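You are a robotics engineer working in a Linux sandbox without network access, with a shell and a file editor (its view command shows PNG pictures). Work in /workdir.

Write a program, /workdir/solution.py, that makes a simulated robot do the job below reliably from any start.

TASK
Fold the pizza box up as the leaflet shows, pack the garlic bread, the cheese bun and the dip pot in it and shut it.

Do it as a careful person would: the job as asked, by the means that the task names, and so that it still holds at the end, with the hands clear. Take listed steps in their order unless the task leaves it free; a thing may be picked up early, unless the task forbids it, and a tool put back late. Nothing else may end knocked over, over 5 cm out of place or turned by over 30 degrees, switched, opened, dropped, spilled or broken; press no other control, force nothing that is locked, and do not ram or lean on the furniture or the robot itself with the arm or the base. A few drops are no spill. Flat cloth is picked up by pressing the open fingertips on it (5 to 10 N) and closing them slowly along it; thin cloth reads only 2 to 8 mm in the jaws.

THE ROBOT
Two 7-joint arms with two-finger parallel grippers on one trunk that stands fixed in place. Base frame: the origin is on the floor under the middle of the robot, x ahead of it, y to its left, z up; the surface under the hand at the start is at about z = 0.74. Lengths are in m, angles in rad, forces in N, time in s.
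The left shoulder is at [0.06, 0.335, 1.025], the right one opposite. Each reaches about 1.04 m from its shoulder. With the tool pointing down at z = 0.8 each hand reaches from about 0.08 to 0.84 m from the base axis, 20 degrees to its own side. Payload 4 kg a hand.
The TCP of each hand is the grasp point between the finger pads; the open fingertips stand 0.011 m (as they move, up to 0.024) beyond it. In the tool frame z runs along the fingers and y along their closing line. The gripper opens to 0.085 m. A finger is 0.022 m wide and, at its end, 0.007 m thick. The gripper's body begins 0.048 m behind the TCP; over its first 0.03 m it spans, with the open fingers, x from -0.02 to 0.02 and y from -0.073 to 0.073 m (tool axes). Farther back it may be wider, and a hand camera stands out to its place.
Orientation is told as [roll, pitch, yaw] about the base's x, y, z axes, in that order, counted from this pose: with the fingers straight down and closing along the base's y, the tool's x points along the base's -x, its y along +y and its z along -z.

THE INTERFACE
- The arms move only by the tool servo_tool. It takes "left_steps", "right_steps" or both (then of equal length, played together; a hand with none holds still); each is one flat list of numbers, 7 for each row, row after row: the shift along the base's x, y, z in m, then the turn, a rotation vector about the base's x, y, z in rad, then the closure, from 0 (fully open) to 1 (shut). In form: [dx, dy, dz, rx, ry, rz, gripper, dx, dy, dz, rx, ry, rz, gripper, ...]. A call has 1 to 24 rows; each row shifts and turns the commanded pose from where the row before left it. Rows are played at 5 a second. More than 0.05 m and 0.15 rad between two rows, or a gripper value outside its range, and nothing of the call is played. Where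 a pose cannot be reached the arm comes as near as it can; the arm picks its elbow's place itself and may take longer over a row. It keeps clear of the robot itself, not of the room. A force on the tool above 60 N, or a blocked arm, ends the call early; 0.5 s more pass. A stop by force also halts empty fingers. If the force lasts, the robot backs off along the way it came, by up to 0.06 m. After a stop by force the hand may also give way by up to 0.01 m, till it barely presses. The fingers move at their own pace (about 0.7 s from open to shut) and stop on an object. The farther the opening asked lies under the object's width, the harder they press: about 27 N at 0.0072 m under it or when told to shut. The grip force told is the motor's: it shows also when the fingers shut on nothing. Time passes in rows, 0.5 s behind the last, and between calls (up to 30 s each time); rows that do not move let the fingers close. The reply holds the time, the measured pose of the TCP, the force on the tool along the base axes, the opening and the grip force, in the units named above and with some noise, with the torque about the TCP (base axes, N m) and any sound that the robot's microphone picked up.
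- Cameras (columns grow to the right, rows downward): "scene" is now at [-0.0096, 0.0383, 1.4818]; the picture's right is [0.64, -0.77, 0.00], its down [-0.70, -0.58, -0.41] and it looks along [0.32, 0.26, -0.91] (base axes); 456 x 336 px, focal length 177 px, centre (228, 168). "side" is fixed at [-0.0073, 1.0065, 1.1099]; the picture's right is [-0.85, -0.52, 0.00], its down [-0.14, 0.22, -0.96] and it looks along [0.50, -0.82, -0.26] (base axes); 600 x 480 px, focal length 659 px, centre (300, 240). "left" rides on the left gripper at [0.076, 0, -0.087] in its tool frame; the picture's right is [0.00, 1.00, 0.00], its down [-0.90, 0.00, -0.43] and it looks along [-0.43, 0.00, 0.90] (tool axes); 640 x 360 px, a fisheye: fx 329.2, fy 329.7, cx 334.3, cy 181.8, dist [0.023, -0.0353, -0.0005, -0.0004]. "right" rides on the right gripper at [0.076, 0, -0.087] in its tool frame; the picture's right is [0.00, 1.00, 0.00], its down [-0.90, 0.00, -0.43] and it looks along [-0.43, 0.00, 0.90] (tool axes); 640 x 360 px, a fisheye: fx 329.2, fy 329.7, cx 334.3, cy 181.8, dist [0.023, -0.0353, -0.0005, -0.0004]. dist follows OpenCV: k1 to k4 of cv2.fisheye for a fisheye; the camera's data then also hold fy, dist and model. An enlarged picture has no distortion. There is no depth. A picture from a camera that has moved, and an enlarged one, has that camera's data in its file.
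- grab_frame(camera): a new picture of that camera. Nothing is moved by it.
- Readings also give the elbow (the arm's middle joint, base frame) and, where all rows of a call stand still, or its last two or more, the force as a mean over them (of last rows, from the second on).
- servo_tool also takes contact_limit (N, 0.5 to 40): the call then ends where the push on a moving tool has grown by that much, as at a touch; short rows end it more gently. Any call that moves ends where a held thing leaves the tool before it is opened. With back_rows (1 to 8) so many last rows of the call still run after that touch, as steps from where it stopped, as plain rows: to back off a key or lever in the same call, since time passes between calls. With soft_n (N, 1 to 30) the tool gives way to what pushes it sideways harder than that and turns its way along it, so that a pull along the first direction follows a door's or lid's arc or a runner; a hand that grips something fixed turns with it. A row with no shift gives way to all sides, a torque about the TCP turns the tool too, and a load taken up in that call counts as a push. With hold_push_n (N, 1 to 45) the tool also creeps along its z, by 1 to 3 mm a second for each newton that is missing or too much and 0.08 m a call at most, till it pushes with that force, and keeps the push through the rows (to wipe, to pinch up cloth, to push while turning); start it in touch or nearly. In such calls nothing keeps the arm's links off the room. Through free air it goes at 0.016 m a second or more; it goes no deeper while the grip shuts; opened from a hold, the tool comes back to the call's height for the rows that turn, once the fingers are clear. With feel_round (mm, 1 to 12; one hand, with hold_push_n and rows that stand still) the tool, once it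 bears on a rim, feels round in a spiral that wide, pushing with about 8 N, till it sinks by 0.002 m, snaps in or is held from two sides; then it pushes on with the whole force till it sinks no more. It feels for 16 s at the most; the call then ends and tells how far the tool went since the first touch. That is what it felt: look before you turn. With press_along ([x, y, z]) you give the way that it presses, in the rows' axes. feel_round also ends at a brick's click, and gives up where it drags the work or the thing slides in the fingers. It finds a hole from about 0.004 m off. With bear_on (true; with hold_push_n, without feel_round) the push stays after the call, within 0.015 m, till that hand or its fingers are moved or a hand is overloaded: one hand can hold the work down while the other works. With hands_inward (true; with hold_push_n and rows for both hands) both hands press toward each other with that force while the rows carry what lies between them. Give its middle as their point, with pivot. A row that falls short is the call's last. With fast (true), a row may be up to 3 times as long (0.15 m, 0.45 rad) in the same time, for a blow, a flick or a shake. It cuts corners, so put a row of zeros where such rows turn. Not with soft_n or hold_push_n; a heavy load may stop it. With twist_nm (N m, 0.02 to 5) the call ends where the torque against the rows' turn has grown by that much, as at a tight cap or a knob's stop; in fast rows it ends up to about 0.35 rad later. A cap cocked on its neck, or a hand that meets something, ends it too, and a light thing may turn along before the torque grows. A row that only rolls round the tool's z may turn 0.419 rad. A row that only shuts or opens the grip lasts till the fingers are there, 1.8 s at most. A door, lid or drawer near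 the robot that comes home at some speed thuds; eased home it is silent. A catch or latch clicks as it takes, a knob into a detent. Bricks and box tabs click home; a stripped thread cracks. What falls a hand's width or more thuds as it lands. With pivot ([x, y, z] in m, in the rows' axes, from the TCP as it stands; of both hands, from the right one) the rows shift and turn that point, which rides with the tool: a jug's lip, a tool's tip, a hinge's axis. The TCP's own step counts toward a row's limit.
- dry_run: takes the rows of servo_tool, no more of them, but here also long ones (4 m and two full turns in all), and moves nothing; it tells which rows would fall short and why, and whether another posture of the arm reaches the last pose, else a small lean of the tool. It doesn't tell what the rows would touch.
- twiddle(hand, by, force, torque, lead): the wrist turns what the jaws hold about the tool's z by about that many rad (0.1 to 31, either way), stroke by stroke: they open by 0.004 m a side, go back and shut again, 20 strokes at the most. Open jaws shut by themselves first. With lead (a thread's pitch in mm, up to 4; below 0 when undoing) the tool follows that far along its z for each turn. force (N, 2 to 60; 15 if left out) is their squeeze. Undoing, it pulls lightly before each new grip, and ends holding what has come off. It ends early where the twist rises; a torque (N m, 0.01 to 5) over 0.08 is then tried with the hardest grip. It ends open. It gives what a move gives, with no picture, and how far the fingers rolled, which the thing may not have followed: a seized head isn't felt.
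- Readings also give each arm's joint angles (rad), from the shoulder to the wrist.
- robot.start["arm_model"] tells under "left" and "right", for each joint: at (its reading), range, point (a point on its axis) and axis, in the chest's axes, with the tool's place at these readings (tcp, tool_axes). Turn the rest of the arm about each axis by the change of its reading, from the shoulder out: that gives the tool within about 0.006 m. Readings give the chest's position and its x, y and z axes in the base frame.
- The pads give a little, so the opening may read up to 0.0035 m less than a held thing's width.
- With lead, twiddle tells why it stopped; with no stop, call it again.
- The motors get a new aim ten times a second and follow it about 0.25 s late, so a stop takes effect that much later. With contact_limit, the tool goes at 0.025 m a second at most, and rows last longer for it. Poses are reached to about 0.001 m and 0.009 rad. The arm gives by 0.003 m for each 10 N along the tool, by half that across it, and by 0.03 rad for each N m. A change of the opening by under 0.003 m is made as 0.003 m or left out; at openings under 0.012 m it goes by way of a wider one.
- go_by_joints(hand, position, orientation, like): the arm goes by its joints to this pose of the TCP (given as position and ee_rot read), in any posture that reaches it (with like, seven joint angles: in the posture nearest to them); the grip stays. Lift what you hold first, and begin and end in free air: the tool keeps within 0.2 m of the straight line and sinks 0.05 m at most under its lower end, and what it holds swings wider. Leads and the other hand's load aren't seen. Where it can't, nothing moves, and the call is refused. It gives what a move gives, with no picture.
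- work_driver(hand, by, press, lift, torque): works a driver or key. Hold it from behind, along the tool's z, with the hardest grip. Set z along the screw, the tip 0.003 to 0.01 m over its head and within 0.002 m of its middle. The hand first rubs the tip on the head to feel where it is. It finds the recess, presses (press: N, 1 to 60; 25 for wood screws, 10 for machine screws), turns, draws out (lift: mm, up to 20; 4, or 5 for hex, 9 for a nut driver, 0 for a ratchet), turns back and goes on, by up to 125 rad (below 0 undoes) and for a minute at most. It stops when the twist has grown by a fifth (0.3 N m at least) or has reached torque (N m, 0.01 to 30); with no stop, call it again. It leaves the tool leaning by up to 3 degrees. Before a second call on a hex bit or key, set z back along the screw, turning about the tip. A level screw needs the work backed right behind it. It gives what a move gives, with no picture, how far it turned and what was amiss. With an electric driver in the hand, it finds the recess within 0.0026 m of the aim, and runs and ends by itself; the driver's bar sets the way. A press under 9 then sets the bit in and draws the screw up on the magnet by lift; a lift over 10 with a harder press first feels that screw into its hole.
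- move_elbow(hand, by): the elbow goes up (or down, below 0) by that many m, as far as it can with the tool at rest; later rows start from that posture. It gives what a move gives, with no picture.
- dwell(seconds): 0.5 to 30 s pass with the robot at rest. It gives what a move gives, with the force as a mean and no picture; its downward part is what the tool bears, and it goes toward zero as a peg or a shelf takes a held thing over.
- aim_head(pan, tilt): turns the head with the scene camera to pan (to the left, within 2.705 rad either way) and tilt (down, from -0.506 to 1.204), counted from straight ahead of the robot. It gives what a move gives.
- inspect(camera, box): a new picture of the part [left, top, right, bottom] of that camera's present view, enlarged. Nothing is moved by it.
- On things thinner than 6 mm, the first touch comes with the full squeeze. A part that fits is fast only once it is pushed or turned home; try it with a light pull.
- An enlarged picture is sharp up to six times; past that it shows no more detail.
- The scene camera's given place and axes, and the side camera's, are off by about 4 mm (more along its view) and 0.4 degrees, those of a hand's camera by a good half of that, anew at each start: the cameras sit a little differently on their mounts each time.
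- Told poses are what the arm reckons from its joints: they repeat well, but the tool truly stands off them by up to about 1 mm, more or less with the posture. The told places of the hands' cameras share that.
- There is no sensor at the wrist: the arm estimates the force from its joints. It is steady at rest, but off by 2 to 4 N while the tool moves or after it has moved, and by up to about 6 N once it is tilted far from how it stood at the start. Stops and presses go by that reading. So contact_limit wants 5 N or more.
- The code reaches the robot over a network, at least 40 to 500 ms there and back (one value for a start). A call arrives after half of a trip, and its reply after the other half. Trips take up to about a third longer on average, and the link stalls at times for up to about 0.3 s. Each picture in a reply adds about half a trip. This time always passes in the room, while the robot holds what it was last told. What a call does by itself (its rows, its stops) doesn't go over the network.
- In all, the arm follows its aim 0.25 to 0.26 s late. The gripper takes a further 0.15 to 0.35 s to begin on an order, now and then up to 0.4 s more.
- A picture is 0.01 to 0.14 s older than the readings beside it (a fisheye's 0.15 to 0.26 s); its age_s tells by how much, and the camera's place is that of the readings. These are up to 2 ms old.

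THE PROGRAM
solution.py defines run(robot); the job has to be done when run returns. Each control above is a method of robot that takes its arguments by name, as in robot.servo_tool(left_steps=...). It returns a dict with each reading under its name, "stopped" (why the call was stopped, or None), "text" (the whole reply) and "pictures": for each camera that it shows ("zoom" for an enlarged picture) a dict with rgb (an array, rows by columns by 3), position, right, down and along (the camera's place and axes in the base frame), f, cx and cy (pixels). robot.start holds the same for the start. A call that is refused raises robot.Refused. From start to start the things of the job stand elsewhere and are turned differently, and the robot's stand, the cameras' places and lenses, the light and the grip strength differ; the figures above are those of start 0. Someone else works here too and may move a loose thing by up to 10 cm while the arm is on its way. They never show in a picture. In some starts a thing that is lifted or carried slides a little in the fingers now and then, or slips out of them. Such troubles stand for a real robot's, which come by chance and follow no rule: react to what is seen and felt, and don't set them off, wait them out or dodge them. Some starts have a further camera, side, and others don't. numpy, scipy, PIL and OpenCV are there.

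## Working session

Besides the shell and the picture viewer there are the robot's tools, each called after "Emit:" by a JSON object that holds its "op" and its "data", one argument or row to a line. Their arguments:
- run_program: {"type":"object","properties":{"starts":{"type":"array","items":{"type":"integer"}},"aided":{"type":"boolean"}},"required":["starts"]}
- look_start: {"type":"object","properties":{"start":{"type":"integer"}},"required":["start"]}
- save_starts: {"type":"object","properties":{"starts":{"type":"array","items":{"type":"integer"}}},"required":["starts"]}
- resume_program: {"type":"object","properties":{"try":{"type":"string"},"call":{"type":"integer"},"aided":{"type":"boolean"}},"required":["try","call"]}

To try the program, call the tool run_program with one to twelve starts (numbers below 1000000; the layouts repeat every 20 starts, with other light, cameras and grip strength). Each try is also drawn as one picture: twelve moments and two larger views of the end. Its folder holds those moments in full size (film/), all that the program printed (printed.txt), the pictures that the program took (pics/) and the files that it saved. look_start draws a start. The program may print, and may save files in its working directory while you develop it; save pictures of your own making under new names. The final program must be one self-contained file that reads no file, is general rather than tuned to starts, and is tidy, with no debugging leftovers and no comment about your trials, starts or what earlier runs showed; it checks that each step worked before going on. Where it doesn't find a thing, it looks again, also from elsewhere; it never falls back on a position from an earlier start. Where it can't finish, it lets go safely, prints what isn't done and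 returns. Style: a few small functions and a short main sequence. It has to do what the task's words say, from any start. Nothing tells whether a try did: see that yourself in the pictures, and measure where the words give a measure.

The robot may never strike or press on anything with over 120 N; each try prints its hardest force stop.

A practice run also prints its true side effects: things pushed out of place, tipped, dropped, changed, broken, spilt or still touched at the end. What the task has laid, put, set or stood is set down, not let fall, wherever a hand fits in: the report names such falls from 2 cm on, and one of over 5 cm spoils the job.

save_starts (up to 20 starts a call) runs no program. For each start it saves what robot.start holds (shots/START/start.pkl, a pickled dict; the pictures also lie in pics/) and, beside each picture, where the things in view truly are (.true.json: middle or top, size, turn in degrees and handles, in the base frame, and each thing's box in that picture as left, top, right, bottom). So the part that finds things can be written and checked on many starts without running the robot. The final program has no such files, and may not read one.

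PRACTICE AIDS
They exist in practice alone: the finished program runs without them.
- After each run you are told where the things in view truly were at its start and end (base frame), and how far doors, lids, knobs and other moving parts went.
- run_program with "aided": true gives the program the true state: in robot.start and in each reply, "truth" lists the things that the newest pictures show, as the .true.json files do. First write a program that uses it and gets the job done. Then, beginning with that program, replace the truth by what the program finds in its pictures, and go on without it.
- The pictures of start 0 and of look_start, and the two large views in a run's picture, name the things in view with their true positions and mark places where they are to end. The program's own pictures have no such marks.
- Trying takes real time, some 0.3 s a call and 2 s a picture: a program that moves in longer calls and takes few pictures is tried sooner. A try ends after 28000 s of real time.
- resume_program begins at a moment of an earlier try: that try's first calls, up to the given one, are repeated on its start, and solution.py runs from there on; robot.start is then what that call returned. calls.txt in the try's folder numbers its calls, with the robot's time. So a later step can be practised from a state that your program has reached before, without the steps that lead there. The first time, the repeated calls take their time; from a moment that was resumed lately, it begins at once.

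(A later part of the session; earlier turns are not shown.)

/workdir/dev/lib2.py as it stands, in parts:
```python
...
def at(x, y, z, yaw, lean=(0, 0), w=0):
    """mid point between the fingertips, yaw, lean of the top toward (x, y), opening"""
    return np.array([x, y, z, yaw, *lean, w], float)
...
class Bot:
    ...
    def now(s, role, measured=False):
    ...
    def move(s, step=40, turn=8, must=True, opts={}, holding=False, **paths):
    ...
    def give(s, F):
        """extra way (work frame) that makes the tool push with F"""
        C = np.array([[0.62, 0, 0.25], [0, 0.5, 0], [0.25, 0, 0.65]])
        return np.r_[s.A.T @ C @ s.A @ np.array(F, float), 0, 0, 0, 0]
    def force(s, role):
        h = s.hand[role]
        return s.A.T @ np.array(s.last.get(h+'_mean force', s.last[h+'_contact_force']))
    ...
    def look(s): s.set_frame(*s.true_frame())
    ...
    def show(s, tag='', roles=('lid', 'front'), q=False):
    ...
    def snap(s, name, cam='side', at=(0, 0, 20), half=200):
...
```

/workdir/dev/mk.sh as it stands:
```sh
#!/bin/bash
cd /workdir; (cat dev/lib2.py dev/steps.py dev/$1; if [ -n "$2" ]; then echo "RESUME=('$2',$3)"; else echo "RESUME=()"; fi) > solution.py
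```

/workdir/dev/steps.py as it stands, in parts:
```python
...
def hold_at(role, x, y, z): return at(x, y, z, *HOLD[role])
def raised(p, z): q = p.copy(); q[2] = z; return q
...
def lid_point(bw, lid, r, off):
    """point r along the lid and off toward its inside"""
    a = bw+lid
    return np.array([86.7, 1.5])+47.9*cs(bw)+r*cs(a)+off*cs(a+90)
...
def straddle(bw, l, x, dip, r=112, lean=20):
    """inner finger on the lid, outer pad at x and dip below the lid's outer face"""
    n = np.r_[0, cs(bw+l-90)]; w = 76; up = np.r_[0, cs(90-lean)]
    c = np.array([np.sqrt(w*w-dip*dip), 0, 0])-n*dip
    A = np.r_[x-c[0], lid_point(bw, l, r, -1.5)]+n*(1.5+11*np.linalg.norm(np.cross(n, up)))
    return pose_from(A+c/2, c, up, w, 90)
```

```bash
cd /workdir; cat dev/lib2.py; cat dev/steps.py
```

```text
import numpy as np, cv2
from PIL import Image
from scipy.spatial.transform import Rotation as Rot
np.set_printoptions(precision=1, suppress=True, linewidth=200)
DOWN = np.diag([-1.0, 1.0, -1.0])
TABLE = 740.0
class Trouble(Exception): pass
def rotv(v): return Rot.from_rotvec(np.radians(v)).as_matrix()
def cs(a): return np.array([np.cos(np.radians(a)), np.sin(np.radians(a))])
def tip_reach(w): return float(np.sqrt(57.15**2-(w/2-5.27)**2)-32.8)
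def at(x, y, z, yaw, lean=(0, 0), w=0):
    """mid point between the fingertips, yaw, lean of the top toward (x, y), opening"""
    return np.array([x, y, z, yaw, *lean, w], float)
def turn_of(p): return rotv([-p[5], p[4], 0]) @ rotv([0, 0, p[3]]) @ DOWN
def pad_at(x, y, z, out, yaw, lean=(0, 0), w=60):
    """pose whose outer pad (toward out) has its inner tip edge at x, y, z"""
    p = at(x, y, z, yaw, lean, w); a = turn_of(p)[:, 1]
    p[:3] -= a*np.sign(a[:2] @ out)*w/2
    return p
class Bot:
    def __init__(s, robot):
        s.r = robot; s.last = robot.start; s.aim = {}; s.w = {}; s.n = 0; s.T = {}; s.log = []; s.aims = {}
        s.note(robot.start)
        for h in ('left', 'right'): s.rebase(h); s.w[h] = min(85, s.last[h+'_opening']*1000)
    def note(s, r):
        if 'left_position' in r: s.last = r
        s.T.update({t['name'].replace('pizza box ', ''): t for t in r.get('truth', [])})
        s.seen = {t['name'].replace('pizza box ', '') for t in r.get('truth', [])}
        return r
    def call(s, name, **kw):
        s.n += 1; s.aims[s.n] = (dict(s.aim), dict(s.w), dict(s.T))
        return s.note(getattr(s.r, name)(**kw))
    def measured(s, h): return np.array(s.last[h+'_position'])*1000, Rot.from_euler('xyz', s.last[h+'_ee_rot']).as_matrix() @ DOWN
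    def rebase(s, h): s.aim[h] = s.measured(h)
    def set_frame(s, x, y, yaw):
        """box centre and the heading of box y (deg, 0 = lid to the left)"""
        s.m = 1 if np.cos(np.radians(yaw)) > 0 else -1
        s.O = np.array([x, y, TABLE]); s.yaw = yaw
        s.A = rotv([0, 0, yaw]) @ np.diag([s.m, 1, 1])
        s.hand = dict(zip(('lid', 'front'), ('left', 'right')[::s.m]))
    def world(s, p):
        R = s.A @ turn_of(p) @ np.diag([1, s.m, 1])
        return s.O + s.A @ p[:3] - R[:, 2]*tip_reach(p[6]), R
    def now(s, role, measured=False):
        h = s.hand[role]; P, R = s.measured(h) if measured else s.aim[h]
        w = min(85, s.last[h+'_opening']*1000) if measured else s.w[h]
        tip = s.A.T @ (P + R[:, 2]*tip_reach(w) - s.O)
        R = s.A.T @ R @ np.diag([1, s.m, 1]); up = -R[:, 2]
        lean = up[:2]/np.sinc(np.arccos(min(1, up[2]))/np.pi)*180/np.pi
        Z = rotv([-lean[1], lean[0], 0]).T @ R @ DOWN
        guess = (137-np.degrees(s.last[h+'_joint angles'][6]))*(1 if role == 'lid' else -1)
        yaw = guess + (np.degrees(np.arctan2(Z[1, 0], Z[0, 0]))-guess+180) % 360-180
        return at(*tip, yaw, lean, w)
    def move(s, step=40, turn=8, must=True, opts={}, holding=False, **paths):
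        import re
        paths = {k: np.atleast_2d(v) for k, v in paths.items()}
        cur = {k: s.now(k) for k in paths}; todo = []
        for i in range(max(map(len, paths.values()))):
            goal = {k: v[min(i, len(v)-1)] for k, v in paths.items()}
            n = max(max(np.linalg.norm((goal[k]-cur[k])[:3])/step, np.linalg.norm((goal[k]-cur[k])[3:6])/turn, 1) for k in paths)
            n = int(np.ceil(n-1e-6))
            todo += [{k: cur[k]+(goal[k]-cur[k])*t for k in paths} for t in np.arange(1, n+1)/n]
            cur = goal
        idle = {k: s.now(k) for k in s.hand if k not in paths}
        while todo:
            rows = {s.hand[k]+'_steps': [] for k in todo[0]}
            for poses in todo[:24]:
                for k, p in poses.items():
                    h = s.hand[k]; P, R = s.world(p)
                    rows[h+'_steps'] += [*map(float, (P-s.aim[h][0])/1000), *map(float, Rot.from_matrix(R @ s.aim[h][1].T).as_rotvec()), float(np.clip(1-p[6]/85, 0, 1))]
                    s.aim[h] = P, R; s.w[h] = p[6]
            r = s.call('servo_tool', **rows, **opts)
            odd = [l for l in r['text'].split('\n') if not l.startswith(('clock', 'left_', 'right_', 'chest', 'head pan', 'left joints allow', 'right joints allow'))]
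            if odd: print('   !', s.n, ' | '.join(odd)[:300])
            if r['stopped'] or any('out of reach' in k for k in r):
                for k in (s.hand if r['stopped'] else paths): s.rebase(s.hand[k])
                if 'held thing' in r['text'] and not holding:
                    todo = [{**idle, **t} for t in todo[int(re.search(r'in row (\d+)', r['text'])[1])-1:]]; continue
                if must: s.show('ABORT'); raise Trouble('move')
                return False
            todo = todo[24:]
        for h in s.aim: s.log.append((h, s.aim[h], s.measured(h), r.get(h+'_mean force', r[h+'_contact_force']), r[h+'_joint angles'], s.w[h]))
        return True
    def give(s, F):
        """extra way (work frame) that makes the tool push with F"""
        C = np.array([[0.62, 0, 0.25], [0, 0.5, 0], [0.25, 0, 0.65]])
        return np.r_[s.A.T @ C @ s.A @ np.array(F, float), 0, 0, 0, 0]
    def force(s, role):
        h = s.hand[role]
        return s.A.T @ np.array(s.last.get(h+'_mean force', s.last[h+'_contact_force']))
    # ---- dev
    def true_frame(s):
        T = s.T
        L = {'left side': (-81.4, 0), 'right side': (81.4, 0), 'front wall': (0, -86.6), 'back wall': (0, 86.6)}
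        flat = lambda *ns: all(abs(T.get(n, {'now': 0})['now']) < 1 for n in ns)
        if flat('back wall', 'lid'): L['lid'] = (0, 134.6)
        if flat('back wall', 'lid'): L.update({'lid flap': (0, 297.8), 'left lid wing': (-77, 216.5), 'right lid wing': (77, 216.5)})
        L = {n: v for n, v in L.items() if n in s.seen and T[n]['pivot'][2] < 0.7445}
        if len(L) < 2:
            b = T['pizza box']; return b['centre'][0]*1000, b['centre'][1]*1000, b['yaw']
        a = np.array([complex(*v) for v in L.values()]); b = np.array([complex(*T[n]['pivot'][:2]) for n in L])*1000
        q = np.sum((b-b.mean())*np.conj(a-a.mean())); q /= abs(q); c = b.mean()-q*a.mean()
        return c.real, c.imag, np.degrees(np.angle(q))
    def look(s): s.set_frame(*s.true_frame())
    def angles(s):
        out = {}
        for n, t in s.T.items():
            if 'now' in t:
                k = n.replace('left', 'near' if s.m > 0 else 'far').replace('right', 'far' if s.m > 0 else 'near')
                out[''.join(w[0] for w in k.split())] = t['now']
        return out
    def show(s, tag='', roles=('lid', 'front'), q=False):
        out = [f"#{s.n} {tag}"]
        for k in roles:
            p = s.now(k, True)
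            out.append(f"{k[0].upper()}{p[:3]} F{s.force(k).round().astype(int)} o{p[6]:.0f}")
            if q: out.append(f"q{np.array(s.last[s.hand[k]+'_joint angles'])}")
        x, y, yaw = s.true_frame(); d = s.A.T @ (np.array([x, y, TABLE])-s.O)
        out.append(f"box{d[:2]} {(yaw-s.yaw+180) % 360-180:.1f}d t{s.T['pizza box']['tilt']}")
        out.append(' '.join(f"{k}={v:.0f}" for k, v in sorted(s.angles().items()) if abs(v) >= 0.5 and (not s.watch or k in s.watch)))
        print(' '.join(out))
    watch = ()
    def snap(s, name, cam='side', at=(0, 0, 20), half=200):
        if cam in s.hand:
            Image.fromarray(s.call('grab_frame', camera=s.hand[cam])['pictures'][s.hand[cam]]['rgb']).save(name+'.png'); return
        if not hasattr(s, 'cams'): s.cams = dict(s.r.start.get('pictures') or {})
        if cam not in s.cams: s.cams[cam] = s.call('grab_frame', camera=cam)['pictures'][cam]
        pic = s.cams[cam]
        P = (s.O+s.A @ at)/1000-pic['position']; z = P @ pic['along']; u = pic['f']*(P @ pic['right'])/z+pic['cx']; v = pic['f']*(P @ pic['down'])/z+pic['cy']
        H, W = pic['rgb'].shape[:2]; a = pic['f']*half/1000/z; b = a*H/W
        r = s.call('inspect', camera=cam, box=[int(max(0, u-a)), int(max(0, v-b)), int(min(W, u+a)), int(min(H, v+b))])
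        Image.fromarray(r['pictures']['zoom']['rgb']).save(name+'.png')
def run(robot):
    import pickle, glob
    b = Bot(robot)
    if RESUME:
        b.n = RESUME[1]
        f = glob.glob(f'/workdir/runs/{RESUME[0]}*/aims.pkl')
        if f:
            b.aims = {k: v for k, v in pickle.load(open(f[0], 'rb')).items() if k <= b.n}
            if b.n in b.aims: b.aim, b.w, b.T = map(dict, b.aims[b.n])
    b.call('dwell', seconds=0.5); b.look()
    try: main(b)
    except Trouble as e: print('TROUBLE', e)
    finally:
        pickle.dump(b.log, open('comp.pkl', 'wb')); pickle.dump(b.aims, open('aims.pkl', 'wb'))
HOLD = {'lid': (90, (0, 25)), 'front': (-90, (0, -25))}
OTHER = {'lid': 'front', 'front': 'lid'}
def hold_at(role, x, y, z): return at(x, y, z, *HOLD[role])
def raised(p, z): q = p.copy(); q[2] = z; return q
def slide(b, goal):
    spots = {'front': (0, -40), 'lid': (0, 216)}
    P = lambda z: {k: hold_at(k, *v, z) for k, v in spots.items()}
    b.move(**P(120)); b.move(**P(14)); b.move(step=4, **P(1))
    x, y, yaw = b.O[0], b.O[1], b.yaw; d = (goal[2]-yaw+180) % 360-180
    A0, O0 = b.A.copy(), b.O.copy(); paths = {k: [] for k in spots}
    for t in np.linspace(0, 1, 6)[1:]:
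        R = A0.T @ rotv([0, 0, d*t]) @ A0; o = A0.T @ np.array([goal[0]-x, goal[1]-y, 0])*t
        for k, v in spots.items():
            p = hold_at(k, *(o+R @ [*v, 1])); p[3] += d*t*b.m; p[4:6] = R[:2, :2] @ p[4:6]; paths[k].append(p)
    b.move(step=10, **paths); b.set_frame(*goal); b.show('slid')
    b.move(**P(90)); b.look()
class Flap:
    def __init__(s, b, role, hinge, out, yaw, L, hold, shift=(0, 0)):
        s.shift = shift
        s.b, s.role, s.hinge, s.out, s.yaw, s.L, s.hold = b, role, np.array(hinge, float), np.array(out, float), yaw, L, np.array(hold, float)
    def p(s, d, z, l=4.5, w=76, N=0, down=0, shift=(0, 0)): return pad_at(*(s.hinge+s.out*d+shift), z, s.out, s.yaw, s.out*l, w)+s.b.give([*(-s.out*N), -down])
    def h(s, N=0, down=32, z=7): return hold_at(OTHER[s.role], *s.hold, z)+s.b.give([*(s.out*N), -down])
    def go(s, a, c, **k): return s.b.move(**{s.role: a, OTHER[s.role]: c}, **k)
    def arc(s, a, N, dz=0): return s.p(s.L*cs(a)[0], s.L*cs(a)[1]-dz, N=N, w=76 if dz < 5 else np.interp(a, [20, 65], [76, 40]))
    def face(s, a, F=4, w=30):
        c, n = cs(a); r = s.L*0.72
        return s.p(r*c+1.5*n, 1.5+r*n-1.5*c, 4, w, F*n, -F*c, np.array(s.shift)*np.interp(a, [65, 110], [0, 1]))
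    def lift(s, N=20, second=True):
        p, h, go, arc, L, b = s.p, s.h, s.go, s.arc, s.L, s.b
        go([p(L+6, 90), p(L+6, 8)], [h(0, 0, 90), h(0, 0, 14)])
        go(p(L+6, 0, down=2), h(), step=4)
        go([p(L, 0, down=2), p(L, 0, N=N, down=1)], [h(), h(N*0.8)], step=5); b.show('push')
        go([arc(a, N-max(0, a-16)*0.2, a*0.05) for a in range(4, 41, 4)]+[arc(40, N-5, 2)]*6, h(N*0.7)); b.show('top')
        go([arc(30, 8), arc(22, 0), arc(18, -8), p(L+6, 2)], [h(7), h(3), h(0)], step=6); b.show('rel', [])
        if second: go([p(L, 2)]+[arc(a, n, 11) for a, n in ((17, 11), (25, 12), (35, 11), (45, 9), (55, 7), (65, 5))], [h(0), h(8), h(8), h(8), h(6), h(5), h(4)], step=6); b.show('second')
    def crease(s, final, F=8):
        s.go([s.face(a) for a in range(75, final, 15)]+[s.face(final, F)], s.h(3, 25), step=8)
        s.b.call('dwell', seconds=5); s.b.show('over')
        s.go([s.face(a, 0) for a in range(final-15, 50, -15)]+[raised(s.face(55, 0), 90)], s.h(0, 20), step=15)
        s.b.move(**{OTHER[s.role]: [s.h(0, 0), s.h(0, 0, 90)]}); s.b.show('done', [])
def ear(b, role, s, e, final, hold, yaw, tilt=0):
    H = np.array([s*81.4, e*83.3]); other = OTHER[role]
    def p(a, z=14, r=40):
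        c, sn = cs(a); t = np.array([-s*sn, e*c]); n = np.array([s*c, e*sn])
        return at(*(H+[s*tilt, 0]+t*r+n*(1.5+8*abs(n[0])+11*abs(n[1]))), z, yaw)
    h = lambda z: hold_at(other, *hold, max(z, 7))+b.give([0, 0, -20*(z < 7)])
    go = lambda a, c, **k: b.move(**{role: a, other: c}, **k)
    go([p(-62, 90), p(-62)], [h(90), h(14)])
    go(p(-55), h(-3), step=5)
    go([p(a) for a in list(range(-45, final, 15))+[final]], h(-3), step=12); b.call('dwell', seconds=4); b.show('ear')
    go([p(a) for a in range(final-20, 60, -20)]+[p(65, 90)], h(-3), step=15); b.move(**{other: h(90)}); b.show('done', [])
def over(b, role, hinge, out, yaw, L, final, hold, shift=(0, 0), r=None, start=45, F=10, half=7, dwell=5, lean=0):
    """closed fingers bend a raised flap over"""
    r = r or L*0.75; out = np.array(out, float); other = OTHER[role]
    def p(a, F=0):
        c, n = cs(a); d = (L if a < 90 else r)*c+1.5*n+half
        return at(*(np.array(hinge)+shift+out*d), 1.5+r*n-1.5*c, yaw, out*lean)+b.give([*(-out*F*n), F*c])
    h = lambda z: hold_at(other, *hold, max(z, 7))+b.give([0, 0, -20*(z < 7)])
    go = lambda a, c, **k: b.move(**{role: a, other: c}, **k)
    go([raised(p(start), 90), p(start)], [h(90), h(14)])
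    go(p(start), h(-3), step=5)
    go([p(a, 3) for a in range(start+15, final, 15)]+[p(final, F)], h(-3), step=8); b.call('dwell', seconds=dwell); b.show('over')
    go([p(a) for a in range(final-15, 60, -15)]+[raised(p(60), 90)], h(-3), step=15); b.move(**{other: h(90)}); b.show('done', [])
def side(b, s, final=152, F=15):
    b.move(front=at(s*100, -150, 120, -90), lid=hold_at('lid', -s*50, 100, 120))
    f = Flap(b, 'front', (s*81.4, 0), (s, 0), -90, 48, (-s*44, 0), (0, -35)); f.lift()
    f.go([f.face(a) for a in (75, 90, 105, 120)], f.h(3, 25), step=8)
    f.go([f.face(a, 0) for a in (105, 90, 70, 50)]+[raised(f.face(50, 0), 90)], f.h(0, 20), step=15)
    b.move(lid=[f.h(0, 0), f.h(0, 0, 90)]); b.show('half', []); b.look()
    over(b, 'front', (s*81.4, 0), (s, 0), -90, 48, final, (-s*30, 60), (0, -45), F=F); b.look()
def lid_point(bw, lid, r, off):
    """point r along the lid and off toward its inside"""
    a = bw+lid
    return np.array([86.7, 1.5])+47.9*cs(bw)+r*cs(a)+off*cs(a+90)
def raise_back(b):
    h = lambda z, F=0: hold_at('front', 0, -40, z)+b.give([0, 0, -F])
    G = lambda a, w, off=14: at(0, *lid_point(a, 0, 160, off), 0, (0, -a*1.1-12), w)
    b.move(front=h(110), lid=raised(G(0, 30), 110)); b.move(front=h(15), lid=G(0, 30), step=20); b.move(front=h(7, 22), lid=[G(0, 0)]*6, step=5)
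    for a in (15, 30, 42):
        b.move(lid=G(a, 0), step=12); b.show(f'a{a}', ['lid'])
    b.call('dwell', seconds=3)
    b.move(lid=[G(30, 0), G(20, 0)]+[G(20, 30)]*5+[G(20, 30, 70)], step=12); b.show('rel', ['lid'])
    P = lambda a, r=140: at(0, *(lid_point(a, 0, r if a > 90 else 163, -1.5)+[11, -20*(a <= 90)]), 90, (0, 15))
    q = P(10); q[1] += 30
    b.move(lid=[raised(q, 200), q, P(10)]+[P(a) for a in range(20, 91, 10)], step=15); b.call('dwell', seconds=5); b.show('up', ['lid'])
    b.snap('a', 'side', (0, 60, 60), 250)
    b.move(lid=[P(a) for a in range(80, 39, -10)], step=15); b.move(front=[h(15), h(110)]); b.show('rel', ['lid'])
def shut(b, angles=(15, 30, 40, 50, 65, 72, 80, 85, 90, 93)):
    h = lambda z, F=0: at(0, -84, z, -270, (0, -25))+b.give([0, 0, -F])
    b.move(front=[hold_at('front', 0, -130, 130), h(130), h(62)]); b.move(front=h(56, 20), step=5)
    P = lambda a: at(0, *(lid_point(a, 0, 163, -1.5)+[11, -20]), 90, (0, 15))
    b.move(lid=[P(a) for a in range(40, 91, 10)], step=15); b.show('up', ['lid'])
    for a in angles:
        b.move(lid=hold_at('lid', 0, *(lid_point(90, a, np.interp(a, [15, 70], [140, 110]), -1.5)+[10*cs(a)[0], 4])), step=10); b.show(f'a{a}', ['lid'])
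        if np.linalg.norm(b.force('lid')) > 25: break
        if a == 50: b.move(front=[h(65), at(0, -200, 100, -270, (0, -25))], step=10)
def pose_from(tip, closing, up, w, near):
    c = np.array(closing, float); c /= np.linalg.norm(c)
    u = np.array(up, float); u -= c*(u @ c); u /= np.linalg.norm(u)
    lean = u[:2]/np.sinc(np.arccos(u[2])/np.pi)*180/np.pi
    k = rotv([-lean[1], lean[0], 0]).T @ c
    yaw = near+(np.degrees(np.arctan2(k[1], k[0]))-90-near+90) % 180-90
    return at(*tip, yaw, lean, w)
def straddle(bw, l, x, dip, r=112, lean=20):
    """inner finger on the lid, outer pad at x and dip below the lid's outer face"""
    n = np.r_[0, cs(bw+l-90)]; w = 76; up = np.r_[0, cs(90-lean)]
    c = np.array([np.sqrt(w*w-dip*dip), 0, 0])-n*dip
    A = np.r_[x-c[0], lid_point(bw, l, r, -1.5)]+n*(1.5+11*np.linalg.norm(np.cross(n, up)))
    return pose_from(A+c/2, c, up, w, 90)
```

```bash
cd /workdir; for f in e9 e10 e11 e12 e13 e14 e15 e16 e17; do echo "## $f"; cat dev/$f.py; done; cat dev/sheet.py dev/geo.py dev/ov.py; ls runs | tail -20
```

```text
## e9
def main(b):
    for s in (-1, 1): side(b, s)
    b.move(front=at(0, -200, 120, -90), lid=hold_at('lid', 0, 100, 120))
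    b.snap('a', 'side', (0, -40, 20), 160)
    for s in (1, -1):
        ear(b, 'front', s, -1, 155, (-s*20, 60), -90, 0); b.look()
    b.move(front=at(0, -200, 120, 0), lid=hold_at('lid', 0, 100, 120))
    b.snap('b', 'side', (0, -40, 20), 160)
## e10
def main(b):
    b.watch = ('fs', 'ns', 'ffe', 'nfe', 'fw', 'wt', 'iw')
    b.move(front=at(0, -200, 120, 0), lid=hold_at('lid', 0, 60, 120))
    Flap(b, 'front', (0, -135.5), (0, -1), 0, 51.5, (0, 40)).lift(16, False)
    f = Flap(b, 'front', (0, -86.6), (0, -1), 0, 100.4, (0, 40))
    p, h, go, arc, L = f.p, f.h, f.go, f.arc, f.L
    Q = lambda a, r, l, N=0: p(r*cs(a)[0], 1.5+r*cs(a)[1], l, 76, N)
    go(Q(1, 104, 25), h(0))
    for a, r, l in ((1, 94, 25), (15, 88, 28), (30, 86, 30), (45, 84, 25), (60, 82, 20), (75, 80, 15), (90, 80, 10), (100, 80, 5)):
        go(Q(a, r, l), h(3), step=6); b.show(f'a{a}', ['front'])
    b.snap('b', 'side', (0, -100, 30), 130)
## e11
def main(b):
    b.watch = ('fs', 'ns', 'ffe', 'nfe', 'fw', 'wt', 'iw')
    f = Flap(b, 'front', (0, -86.6), (0, -1), 0, 100.4, (0, 40))
    p, h, go, arc, L = f.p, f.h, f.go, f.arc, f.L
    Q = lambda a, r, l, w: p(r*cs(a)[0], 1.5+r*cs(a)[1], l, w)
    go([Q(75, 80, 20, 45), Q(90, 80, 20, 30), Q(103, 80, 20, 30)], h(3), step=6); b.call('dwell', seconds=3); b.show('up', ['front'])
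    b.move(front=[Q(80, 80, 20, 30), Q(60, 85, 20, 30), Q(45, 100, 20, 30), Q(45, 150, 20, 30)], step=10); b.show('rel', ['front'])
    I = lambda y, z, l=15, w=45: pad_at(0, y, z, (0, 1), 0, (0, -l), w)
    h = lambda z, F: hold_at('lid', 0, 62, z)+b.give([0, 0, -F])
    b.move(lid=[hold_at('lid', 0, 40, 15), h(15, 0)], front=[I(-180, 110, 25), I(-170, 60, 25)], step=15); b.move(lid=h(7, 22), step=5)
    for y, z, l in ((-140, 66, 25), (-115, 78, 25), (-92, 84, 28), (-75, 84, 30), (-62, 76, 35), (-54, 65, 38)):
        b.move(front=I(y, z, l), step=8); b.show(f'{y},{z}', ['front'])
    for a in (95, 85, 75, 60, 45, 30, 15, 0):
        c, s = cs(a); y = -80.5+30*s+1.5*c; z = 50-30*c+1.5*s
        l = a*0.42
        b.move(front=[I(y, z, l, (y+89)/cs(l)[0])+b.give([0, 0, -8*s])]*3, step=5, turn=3); b.show(f'a{a}', ['front'])
        if a in (85, 45): b.snap(f'a{a}', 'side', (0, -80, 30), 110)
    b.move(front=[at(0, -83.3, 20, 0, w=5)]*4); b.show('pinch', ['front'])
    b.snap('b', 'side', (0, -80, 30), 110)
    b.move(front=[at(0, -83.3, 20, 0, w=30)]*4); b.show('open', ['front'])
    b.move(front=at(0, -83.3, 100, 0, w=30), step=15); b.move(lid=h(100, 0), step=15); b.show('up', ['front'])
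    b.snap('c', 'side', (0, -80, 30), 110)
## e12
def main(b):
    b.watch = ('fw', 'wt', 'iw')
    b.show('start')
    b.move(front=at(0, -83.3, 70, -90))
    for F in (0, 8, 16, 25):
        b.move(front=[at(0, -83.3, 52, -90)+b.give([0, 0, -F])]*3, step=5); b.show(f'F{F}', ['front'])
    b.move(front=at(0, -150, 100, -90)); b.show('up')
    b.snap('b', 'side', (0, -80, 30), 110)
## e13
def main(b):
    b.watch = ('fbe', 'nbe', 'bw', 'l', 'flw', 'nlw', 'lf')
    for h in b.aim: b.rebase(h)
    b.move(lid=[hold_at('lid', 0, 62, 15), hold_at('lid', 0, 62, 110)], step=15); b.look()
    for s in (1, -1):
        ear(b, 'lid', s, 1, 155, (0, -45), 90, 0); b.look()
    for s in (-1, 1):
        b.move(front=hold_at('front', -s*44, 100, 120), lid=at(b.now('lid')[0], 350, 120, 90))
        b.move(lid=at(s*100, 350, 120, 90)); b.move(lid=at(s*100, 240, 120, 90))
        f = Flap(b, 'lid', (s*77, 230), (s, 0), 90, 39, (-s*44, 230), (0, 20)); f.lift()
        f.go([f.face(a) for a in (75, 90, 105, 120)], f.h(3, 25), step=8)
        f.go([f.face(a, 0) for a in (105, 90, 70, 50)]+[raised(f.face(50, 0), 90)], f.h(0, 20), step=15)
        b.move(front=[f.h(0, 0), f.h(0, 0, 90)]); b.show('half', []); b.look()
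        over(b, 'lid', (s*77, 0), (s, 0), 90, 39, 150, (-s*30, 150), (0, 255), F=3); b.look()
    b.move(front=hold_at('front', 0, 100, 120)); b.move(lid=at(0, 350, 120, 0))
    f = Flap(b, 'lid', (0, 297.8), (0, 1), 0, 39, (0, 170)); f.lift()
    f.go([f.face(a) for a in (75, 90, 105, 120)], f.h(3, 25), step=8)
    f.go([f.face(a, 0) for a in (105, 90, 70, 50)]+[raised(f.face(50, 0), 90)], f.h(0, 20), step=15)
    b.move(front=[f.h(0, 0), f.h(0, 0, 90)]); b.show('half', []); b.look()
    over(b, 'lid', (0, 297.8), (0, 1), 0, 39, 165, (0, 150), F=3); b.look()
    b.snap('b', 'side', (0, 120, 30), 250)
## e14
def main(b):
    b.watch = ('bw', 'l', 'flw', 'nlw', 'lf')
    b.move(front=hold_at('front', 0, 100, 120)); b.move(lid=at(0, 350, 120, 0))
    over(b, 'lid', (0, 297.8), (0, 1), 0, 39, 174, (0, 150), F=6); b.look()
    b.move(front=hold_at('front', 0, -20, 120))
    raise_back(b); b.look()
    shut(b, (15, 30, 40, 50, 65, 72, 80, 85, 90, 93, 96))
    b.call('dwell', seconds=5)
    b.snap('b', 'scene', (0, 0, 60), 150)
    b.move(lid=raised(b.now('lid'), 200), step=5); b.show('rel')
    b.call('dwell', seconds=5); b.show('rel')
    b.snap('c', 'side', (0, 30, 60), 180)
## e15
def main(b):
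    b.watch = ('bw', 'l', 'flw', 'nlw', 'lf')
    for s in (-1, 1):
        b.move(front=hold_at('front', -s*44, 100, 120), lid=at(b.now('lid')[0], 350, 120, 90))
        b.move(lid=at(s*100, 350, 120, 90)); b.move(lid=at(s*100, 240, 120, 90))
        f = Flap(b, 'lid', (s*77, 230), (s, 0), 90, 39, (-s*44, 230), (0, 0)); f.lift()
        f.go([f.face(a) for a in (75, 90)], f.h(3, 25), step=8); b.show('90', [])
        f.go([f.face(a, 0) for a in (70, 50, 35)]+[raised(f.face(35, 0), 90)], f.h(0, 20), step=15)
        b.move(front=[f.h(0, 0), f.h(0, 0, 90)]); b.show('half', []); b.look()
    b.move(front=hold_at('front', 0, 100, 120)); b.move(lid=at(0, 350, 120, 0))
    f = Flap(b, 'lid', (0, 297.8), (0, 1), 0, 39, (0, 170)); f.lift()
    f.go([f.face(a) for a in (75, 90, 105, 120)], f.h(3, 25), step=8)
    f.go([f.face(a, 0) for a in (105, 90, 70, 50)]+[raised(f.face(50, 0), 90)], f.h(0, 20), step=15)
    b.move(front=[f.h(0, 0), f.h(0, 0, 90)]); b.show('half', []); b.look()
    over(b, 'lid', (0, 297.8), (0, 1), 0, 39, 174, (0, 150), F=6); b.look()
    b.move(front=hold_at('front', 0, -20, 120))
    raise_back(b); b.look()
    b.snap('b', 'side', (0, 120, 60), 250); b.show('end')
## e16
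def main(b):
    b.watch = ('bw', 'l', 'flw', 'nlw', 'lf')
    h = lambda z, F=0: at(0, -84, z, -270, (0, -25))+b.give([0, 0, -F])
    b.move(front=[hold_at('front', 0, -130, 130), h(130), h(62)]); b.move(front=h(56, 20), step=5)
    P = lambda a: at(0, *(lid_point(a, 0, 163, -1.5)+[11, -20]), 90, (0, 15))
    b.move(lid=[P(a) for a in range(40, 91, 10)], step=15); b.show('up', ['lid'])
    b.move(lid=[straddle(90, l, 118, d, r) for l, d, r in ((5, 0, 140), (15, 5, 135), (25, 15, 125), (33, 30, 115))], step=10); b.show('V')
    b.snap('a', 'side', (0, 30, 80), 180)
    W = lambda l, x, r=115: at(x, *lid_point(90, l, r, 23), 0, (-15, 5))
    b.move(front=[h(65), at(-20, -170, 130, -270, (0, -25)), at(-140, -120, 150, 0, (-15, 0)), W(33, -130)], step=25); b.show('near')
    for x in (105, 92, 84, 80, 77):
        b.move(lid=straddle(90, 33, x, 30, 115), front=W(33, -x-11), step=6); b.show(f'x{x}')
    b.snap('b', 'side', (0, 30, 80), 180); b.snap('s', 'scene', (0, 30, 80), 180)
    for l in (40, 48, 56, 64, 72):
        b.move(lid=straddle(90, l, 77, 30, 115), front=W(l, -88), step=6); b.show(f'l{l}')
        if np.linalg.norm(b.force('lid')) > 25: break
    b.snap('c', 'side', (0, 30, 80), 180)
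## e17
def main(b):
    b.watch = ('bw', 'l')
    b.move(front=at(0, -200, 150, 0))
    role = 'lid'; hnd = b.hand[role]
    mv = lambda p, **k: b.move(**{role: p}, **k)
    for name, W, goal in (('dip pot', 50, (36, -25)),):
        t = b.T[name]; c = b.A.T @ (np.array(t['centre'])*1000-b.O); yaw = 0
        G = lambda z, w: at(c[0], c[1], z, yaw, w=w)
        mv(G(200, W+20)); mv(G(50, W+20)); mv(G(9, W+20), step=20)
        b.call('dwell', seconds=1); f0 = b.force(role); b.show('at', [role]); print(b.T[name])
        for d in (-2, -1, 0, 1, 2, 3, 4, 5):
            mv([G(9, W+6)]*3+[G(9, W-d)]*5)
            g = b.last[hnd+'_grasp_force']; print('  ask', W-d, 'open', b.last[hnd+'_opening'], 'grip', g, b.T[name]['centre'], b.T[name]['tilt'])
            if g > 3.5: break
        mv(G(90, W-d), step=15, holding=True); b.call('dwell', seconds=1); print('  F', b.force(role)-f0, b.last[hnd+'_grasp_force'], b.T[name]['centre'])
        H = lambda z, w: at(*goal, z, 0, w=w)
        mv([at(-230, -25, 100, 0, w=W-d), H(100, W-d)], step=25, holding=True); mv(H(12.5, W-d), step=10, holding=True); b.show('down', [role])
        mv([H(12.5, W+8)]*5); mv(H(110, W+8), step=20); b.show('up', [role])
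    mv([at(0, -25, 260, 0), at(0, 330, 260, 90)]); b.snap('z', 'scene', (0, 30, 20), 160)
import sys,glob,os
from PIL import Image, ImageDraw
d=sorted(glob.glob('/workdir/runs/*'))[-1]
args=sys.argv[1:]
if args and args[0].startswith('@'): d=glob.glob('/workdir/runs/'+args[0][1:]+'*')[0]; args=args[1:]
fs=[os.path.join(d,a+'.png') for a in args] or [f for f in sorted(glob.glob(d+'/*.png'),key=lambda f:os.path.basename(f)) if not f.endswith('film.png')]
n=len(fs); cols=min(n,3 if n!=4 else 2); w=600 if cols==3 else 760; h=int(w*0.76)
W=Image.new('RGB',(w*cols,h*((n+cols-1)//cols)))
for i,f in enumerate(fs):
    im=Image.open(f).convert('RGB'); k=min(w/im.width,h/im.height); im=im.resize((int(im.width*k),int(im.height*k)),Image.LANCZOS).point(lambda v:int(255*(v/255)**0.8))
    ImageDraw.Draw(im).text((4,4),os.path.basename(f),fill=(255,255,0)); W.paste(im,((i%cols)*w,(i//cols)*h))
W.save('/workdir/dev/t.png'); print(d,W.size)
import numpy as np, cv2, json
from PIL import Image
def load(path):
    d=json.load(open(path.replace('.png','.json'))); d['rgb']=np.array(Image.open(path).convert('RGB')); return d
def project(pic,P):
    P=np.asarray(P,float)-np.asarray(pic['position'])
    x=P@np.asarray(pic['right']); y=P@np.asarray(pic['down']); z=P@np.asarray(pic['along'])
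    if pic.get('dist') is not None:
        r=np.hypot(x,y); th=np.arctan2(r,z); k=pic['dist']
        td=th*(1+k[0]*th**2+k[1]*th**4+k[2]*th**6+k[3]*th**8); s=td/np.maximum(r,1e-9)
        return np.stack([pic['f']*x*s+pic['cx'],pic.get('fy',pic['f'])*y*s+pic['cy']],-1)
    return np.stack([pic['f']*x/z+pic['cx'],pic.get('fy',pic['f'])*y/z+pic['cy']],-1)
def ortho(pic,c,yaw,ext,res,z=0.743):
    # image x = box y (long axis), image y = box x
    xs=np.arange(ext[0],ext[1],res); ys=np.arange(ext[2],ext[3],res)
    Y,X=np.meshgrid(ys,xs)
    ca,sa=np.cos(yaw),np.sin(yaw)
    P=np.stack([c[0]+ca*X-sa*Y,c[1]+sa*X+ca*Y,np.full_like(X,z)],-1)
    uv=project(pic,P).astype(np.float32)-0.5
    return cv2.remap(pic['rgb'],uv[...,0],uv[...,1],cv2.INTER_CUBIC)
import sys; sys.path.insert(0,'dev')
from geo import *
import glob
tiles=[]
for s in range(20):
    pic=load(glob.glob(f'shots/{s}/pics/*scene.png')[0])
    xs=np.arange(1.05,0.1,-0.004); ys=np.arange(0.8,-0.8,-0.004)
    Y,X=np.meshgrid(ys,xs); P=np.stack([X,Y,np.full_like(X,0.74)],-1)
    uv=project(pic,P).astype(np.float32)-0.5
    im=cv2.remap(pic['rgb'],uv[...,0],uv[...,1],cv2.INTER_LINEAR)
    im=(255*(im/255.)**0.7).astype(np.uint8)
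    for x in (0.3,0.5,0.7): cv2.line(im,(0,int((1.05-x)/0.004)),(8,int((1.05-x)/0.004)),(255,255,0),1)
    cv2.drawMarker(im,(200,int(0.55/0.004)),(255,0,0),0,8)
    cv2.putText(im,str(s),(12,20),0,0.6,(255,255,0),2)
    tiles.append(im)
Image.fromarray(np.vstack([np.hstack(tiles[i*4:i*4+4]) for i in range(5)])).save('dev/t.png')
030_start7
031_start8
032_start8
033_start8
034_start8
035_start8
036_start8
037_start8
038_start8
039_start8
040_start8
041_start8
042_start8
043_start8
044_start8
045_start8
046_start8
047_start8
048_start8
049_start8
```

View /workdir/start0/pics/000_scene.png

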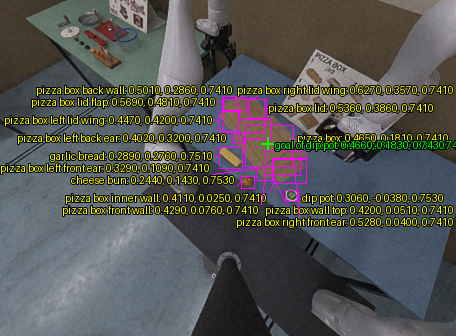

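```bash
cd /workdir; tail -22 runs/045_start8/printed.txt | cut -c1-200; echo; cat runs/047_start8/printed.txt | cut -c1-200 | head -30; tail -5 runs/048_start8/printed.txt | cut -c1-250; sed -n 230,240p runs/048_start8/calls.txt | cut -c1-120
cat > dev/e18.py <<'EOF'
def main(b):
    b.watch = ('bw', 'l', 'flw', 'nlw', 'lf')
    b.show('start')
    b.move(lid=raised(b.now('lid'), 260)); b.move(lid=at(0, 330, 260, 90)); b.look()
    h = lambda z, F=0: at(0, -84, z, -270, (0, -25))+b.give([0, 0, -F])
    b.move(front=[hold_at('front', 0, -130, 130), h(130), h(62)]); b.move(front=h(56, 20), step=5)
    P = lambda a: at(0, *(lid_point(a, 0, 163, -1.5)+[11, -20]), 90, (0, 15))
    b.move(lid=[P(a) for a in range(20, 91, 10)], step=15); b.show('up', ['lid'])
    b.move(lid=[straddle(90, l, 118, d, r) for l, d, r in ((5, 0, 140), (15, 5, 135), (25, 15, 125), (33, 25, 115), (44, 25, 115))], step=10); b.show('V')
    b.snap('a', 'side', (0, 30, 80), 180)
    W = lambda l, x, r=115: at(x, *lid_point(90, l, r, 20), 0, (-15, 5))
    b.move(front=h(65), step=4); b.show('let go')
    b.move(front=[at(-20, -170, 130, -270, (0, -25)), at(-140, -120, 150, 0, (-15, 0)), W(44, -130)], step=25); b.show('near')
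    for l, x in ((44, 100), (43, 92), (40, 86), (37, 81), (35, 76)):
        b.move(lid=straddle(90, l, x, 25, 115), front=W(l, -x-11), step=6); b.show(f'x{x}')
    b.snap('b', 'side', (0, 30, 80), 180)
    for l in (42, 48, 56, 64, 70):
        b.move(lid=straddle(90, l, 76, 25, 115), front=W(l, -87), step=6); b.show(f'l{l}')
        if np.linalg.norm(b.force('lid')) > 25: break
    b.snap('c', 'side', (0, 30, 80), 180)
EOF
dev/mk.sh e18.py 048 236
```

```text
#218 over L[ -1.3 274.9   5.7] F[0 2 8] o0 F[ -1.  151.1   6.7] F[-2 -5 24] o0 box[0.2 0. ] -0.0d t0 flw=98 lf=172 nlw=95
#220 done box[-0.4 -0.5] -0.0d t0 flw=98 lf=103 nlw=95
#225 a15 L[ -1.3 283.2  68.1] F[ 2  0 -2] o3 box[0.  0.4] 0.0d t0 bw=9 flw=98 l=8 lf=102 nlw=95
#226 a30 L[ -1.  258.6 116.5] F[ 2 -2 -4] o3 box[0.  0.4] 0.0d t0 bw=20 flw=98 l=13 lf=102 nlw=95
#227 a42 L[ -1.  230.  150.4] F[ 1 -3 -5] o3 box[0.  0.4] 0.0d t0 bw=34 flw=98 l=11 lf=103 nlw=95
#229 rel L[ -0.6 258.1 137.1] F[ 0  0 -2] o30 box[0.  0.4] 0.0d t0 bw=9 flw=98 l=-2 lf=103 nlw=95
#233 up L[ -1.3  97.9 192.2] F[0 1 0] o0 box[0.  0.4] 0.0d t0 bw=83 flw=98 l=10 lf=103 nlw=95
#237 rel L[ -1.1 259.  115.2] F[ 1  1 -1] o0 box[-0.5 -0.3] 0.3d t0 bw=83 flw=98 lf=103 nlw=95
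#241 up L[ -0.6  98.6 192.8] F[0 2 0] o0 box[ 0.2 -1.8] 0.0d t1 bw=83 flw=98 l=7 lf=103 nlw=95
#242 a15 L[ -0.5  60.7 189.2] F[ 2  2 -1] o0 box[ 0.2 -1.8] 0.0d t2 bw=90 flw=98 l=11 lf=103 nlw=95
#243 a30 L[ -1.   29.7 167.7] F[ 0  2 -1] o0 box[ 0.1 -1.6] 0.0d t1 bw=90 flw=98 l=27 lf=103 nlw=95
#244 a40 L[ -0.4  13.  151. ] F[1 2 2] o0 box[ 0.1 -1.6] 0.0d t0 bw=90 flw=98 l=37 lf=103 nlw=95
#245 a50 L[ -0.5   0.1 132.4] F[0 1 0] o0 box[ 0.1 -1.6] 0.0d t0 bw=90 flw=98 l=47 lf=103 nlw=95
#247 a65 L[ -0.5 -11.8 102.1] F[0 0 1] o0 box[ 0.6 -4.5] -0.1d t0 bw=90 flw=98 l=61 lf=103 nlw=94
#248 a72 L[ -0.8 -15.4  88.3] F[2 0 2] o0 box[ 0.6 -4.8] -0.1d t0 bw=90 flw=98 l=69 lf=103 nlw=94
#249 a80 L[ -0.8 -20.8  73.1] F[1 1 0] o0 box[ 0.7 -6.5] -0.1d t0 bw=90 flw=98 l=78 lf=103 nlw=94
#250 a85 L[ -0.8 -23.2  64.3] F[2 1 0] o0 box[ 0.5 -7.5] 0.0d t0 bw=90 flw=98 l=84 lf=102 nlw=94
#251 a90 L[ -1.  -24.3  54.3] F[0 1 0] o0 box[ 0.5 -7.5] 0.0d t0 bw=90 flw=98 l=90 lf=102 nlw=94
#252 a93 L[ -0.6 -25.1  50.7] F[-1  3  4] o0 box[ 0.8 -8. ] -0.1d t0 bw=90 flw=98 l=92 lf=103 nlw=94
#253 a96 L[ -0.1 -25.6  50.4] F[-3  4 12] o0 box[ 1.3 -8.5] -0.1d t0 bw=91 flw=98 l=92 lf=103 nlw=94
#258 rel L[ -0.6 -25.1 200.1] F[1 2 0] o0 F[   0.1 -198.4  100.2] F[ 0  1 -1] o0 box[ 0.4 -8.3] -0.2d t0 bw=77 flw=98 l=56 lf=102 nlw=94
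#259 rel L[ -0.6 -25.  199.8] F[1 2 0] o0 F[   0.1 -198.4  100.2] F[ 0  2 -1] o0 box[ 0.4 -8.3] -0.2d t0 bw=77 flw=98 l=56 lf=102 nlw=94

#205 up L[ -0.1  98.7 192.4] F[ 0  2 -1] o0 box[ 0.  -1.6] -0.0d t1 bw=84 flw=43 l=7 lf=101 nlw=42
#206 V L[ 82.5  19.9 143.2] F[-1  0  1] o77 F[ -2.  -81.8  52.9] F[ 1  1 22] o0 box[ 0.1 -1.7] 0.0d t0 bw=84 flw=43 l=30 lf=101 nlw=42
#210 near L[ 82.9  19.5 143. ] F[ 0  0 -1] o76 F[-129.1    6.1  133.9] F[ 1  2 -1] o0 box[ -43.4 -139.6] 16.9d t0 bw=51 flw=43 l=13 lf=101 nlw=42
#211 x105 L[ 70.2  19.8 142.9] F[ 0  0 -1] o76 F[-114.2    5.8  133.8] F[ 0  2 -1] o0 box[ -46.5 -141.3] 15.8d t0 bw=51 flw=43 l=13 lf=101 nlw=42
#212 x92 L[ 57.1  19.5 142.7] F[ 0  0 -1] o76 F[-102.1    5.2  134. ] F[0 1 0] o0 box[ -51.7 -144.6] 17.3d t0 bw=51 flw=43 l=13 lf=101 nlw=40
#213 x84 L[ 49.   18.8 143.1] F[ 1  1 -1] o76 F[-93.8   5.5 134.4] F[-1  1  0] o0 box[ -57.6 -147.8] 19.5d t0 bw=50 flw=43 l=13 lf=101 nlw=40
#214 x80 L[ 45.3  19.1 142.9] F[ 0  0 -2] o76 F[-89.9   6.1 134.3] F[-1  1  1] o0 box[ -60.8 -149.4] 20.7d t0 bw=50 flw=43 l=13 lf=101 nlw=40
#215 x77 L[ 42.8  19.6 143. ] F[ 0  0 -1] o76 F[-86.8   5.8 133.5] F[-1  1  0] o0 box[ -62.9 -151. ] 21.9d t0 bw=49 flw=43 l=13 lf=101 nlw=40
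#219 l40 L[ 42.    7.3 133.1] F[-1  1 -1] o77 F[-87.1  -3.7 123.7] F[0 1 0] o0 box[ -70.7 -155.6] 25.0d t0 bw=50 flw=43 l=13 lf=101 nlw=38
#220 l48 L[ 41.4  -5.1 119.8] F[ 0  0 -2] o76 F[-86.7 -12.9 109.8] F[0 1 0] o0 box[ -99.2 -176.7] 31.4d t0 bw=44 flw=43 l=12 lf=101 nlw=37
#221 l56 L[ 42.5 -13.8 106.2] F[1 1 0] o76 F[-87.3 -20.2  94.9] F[1 1 0] o0 box[-116.8 -187.9] 36.0d t0 bw=40 flw=43 l=11 lf=101 nlw=36
#222 l64 L[ 41.7 -21.9  90.3] F[0 1 1] o76 F[-87.3 -25.5  79.8] F[0 1 0] o0 box[-142.8 -197.1] 41.3d t0 bw=35 flw=43 l=10 lf=101 nlw=36
#223 l72 L[ 41.8 -26.5  72.8] F[ 1  1 -1] o76 F[-87.2 -28.1  63.6] F[0 0 1] o0 box[-186.  -192.1] 54.2d t13 bw=32 flw=43 l=13 lf=101 nlw=36
  ask 46 open 0.046 grip 0.0
  ask 45 open 0.0448 grip 0.1
  F [ 0.7  0.4 -6.1] 0.0 [0.238, -0.241, 0.761]
#251 down F[ 34.9 -24.8  12.5] F[ 0  1 -1] o45 box[ 5.7 -4.7] 2.1d t0 bw=36
#253 up F[ 35.2 -25.5 111.3] F[ 1  1 -1] o58 box[ 5.7 -4.7] 2.1d t0 bw=36
230 476.7 s servo_tool
231 478.5 s servo_tool
232 480.3 s dwell
233 483.1 s servo_tool
234 485.3 s servo_tool
235 486.9 s servo_tool
236 488.5 s servo_tool
237 491.8 s servo_tool
238 491.9 s grab_frame
239 494.0 s servo_tool
240 495.6 s dwell
```

Emit:
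{"op": "resume_program", "data": {
  "try": "048",
  "call": 236,
  "aided": true
}}

```text
refused: try: one of 038_start8, 039_start8, 040_start8, 041_start8, 042_start8, 043_start8, 044_start8, 045_start8, 046_start8, 047_start8, 048_start8, 049_start8
```

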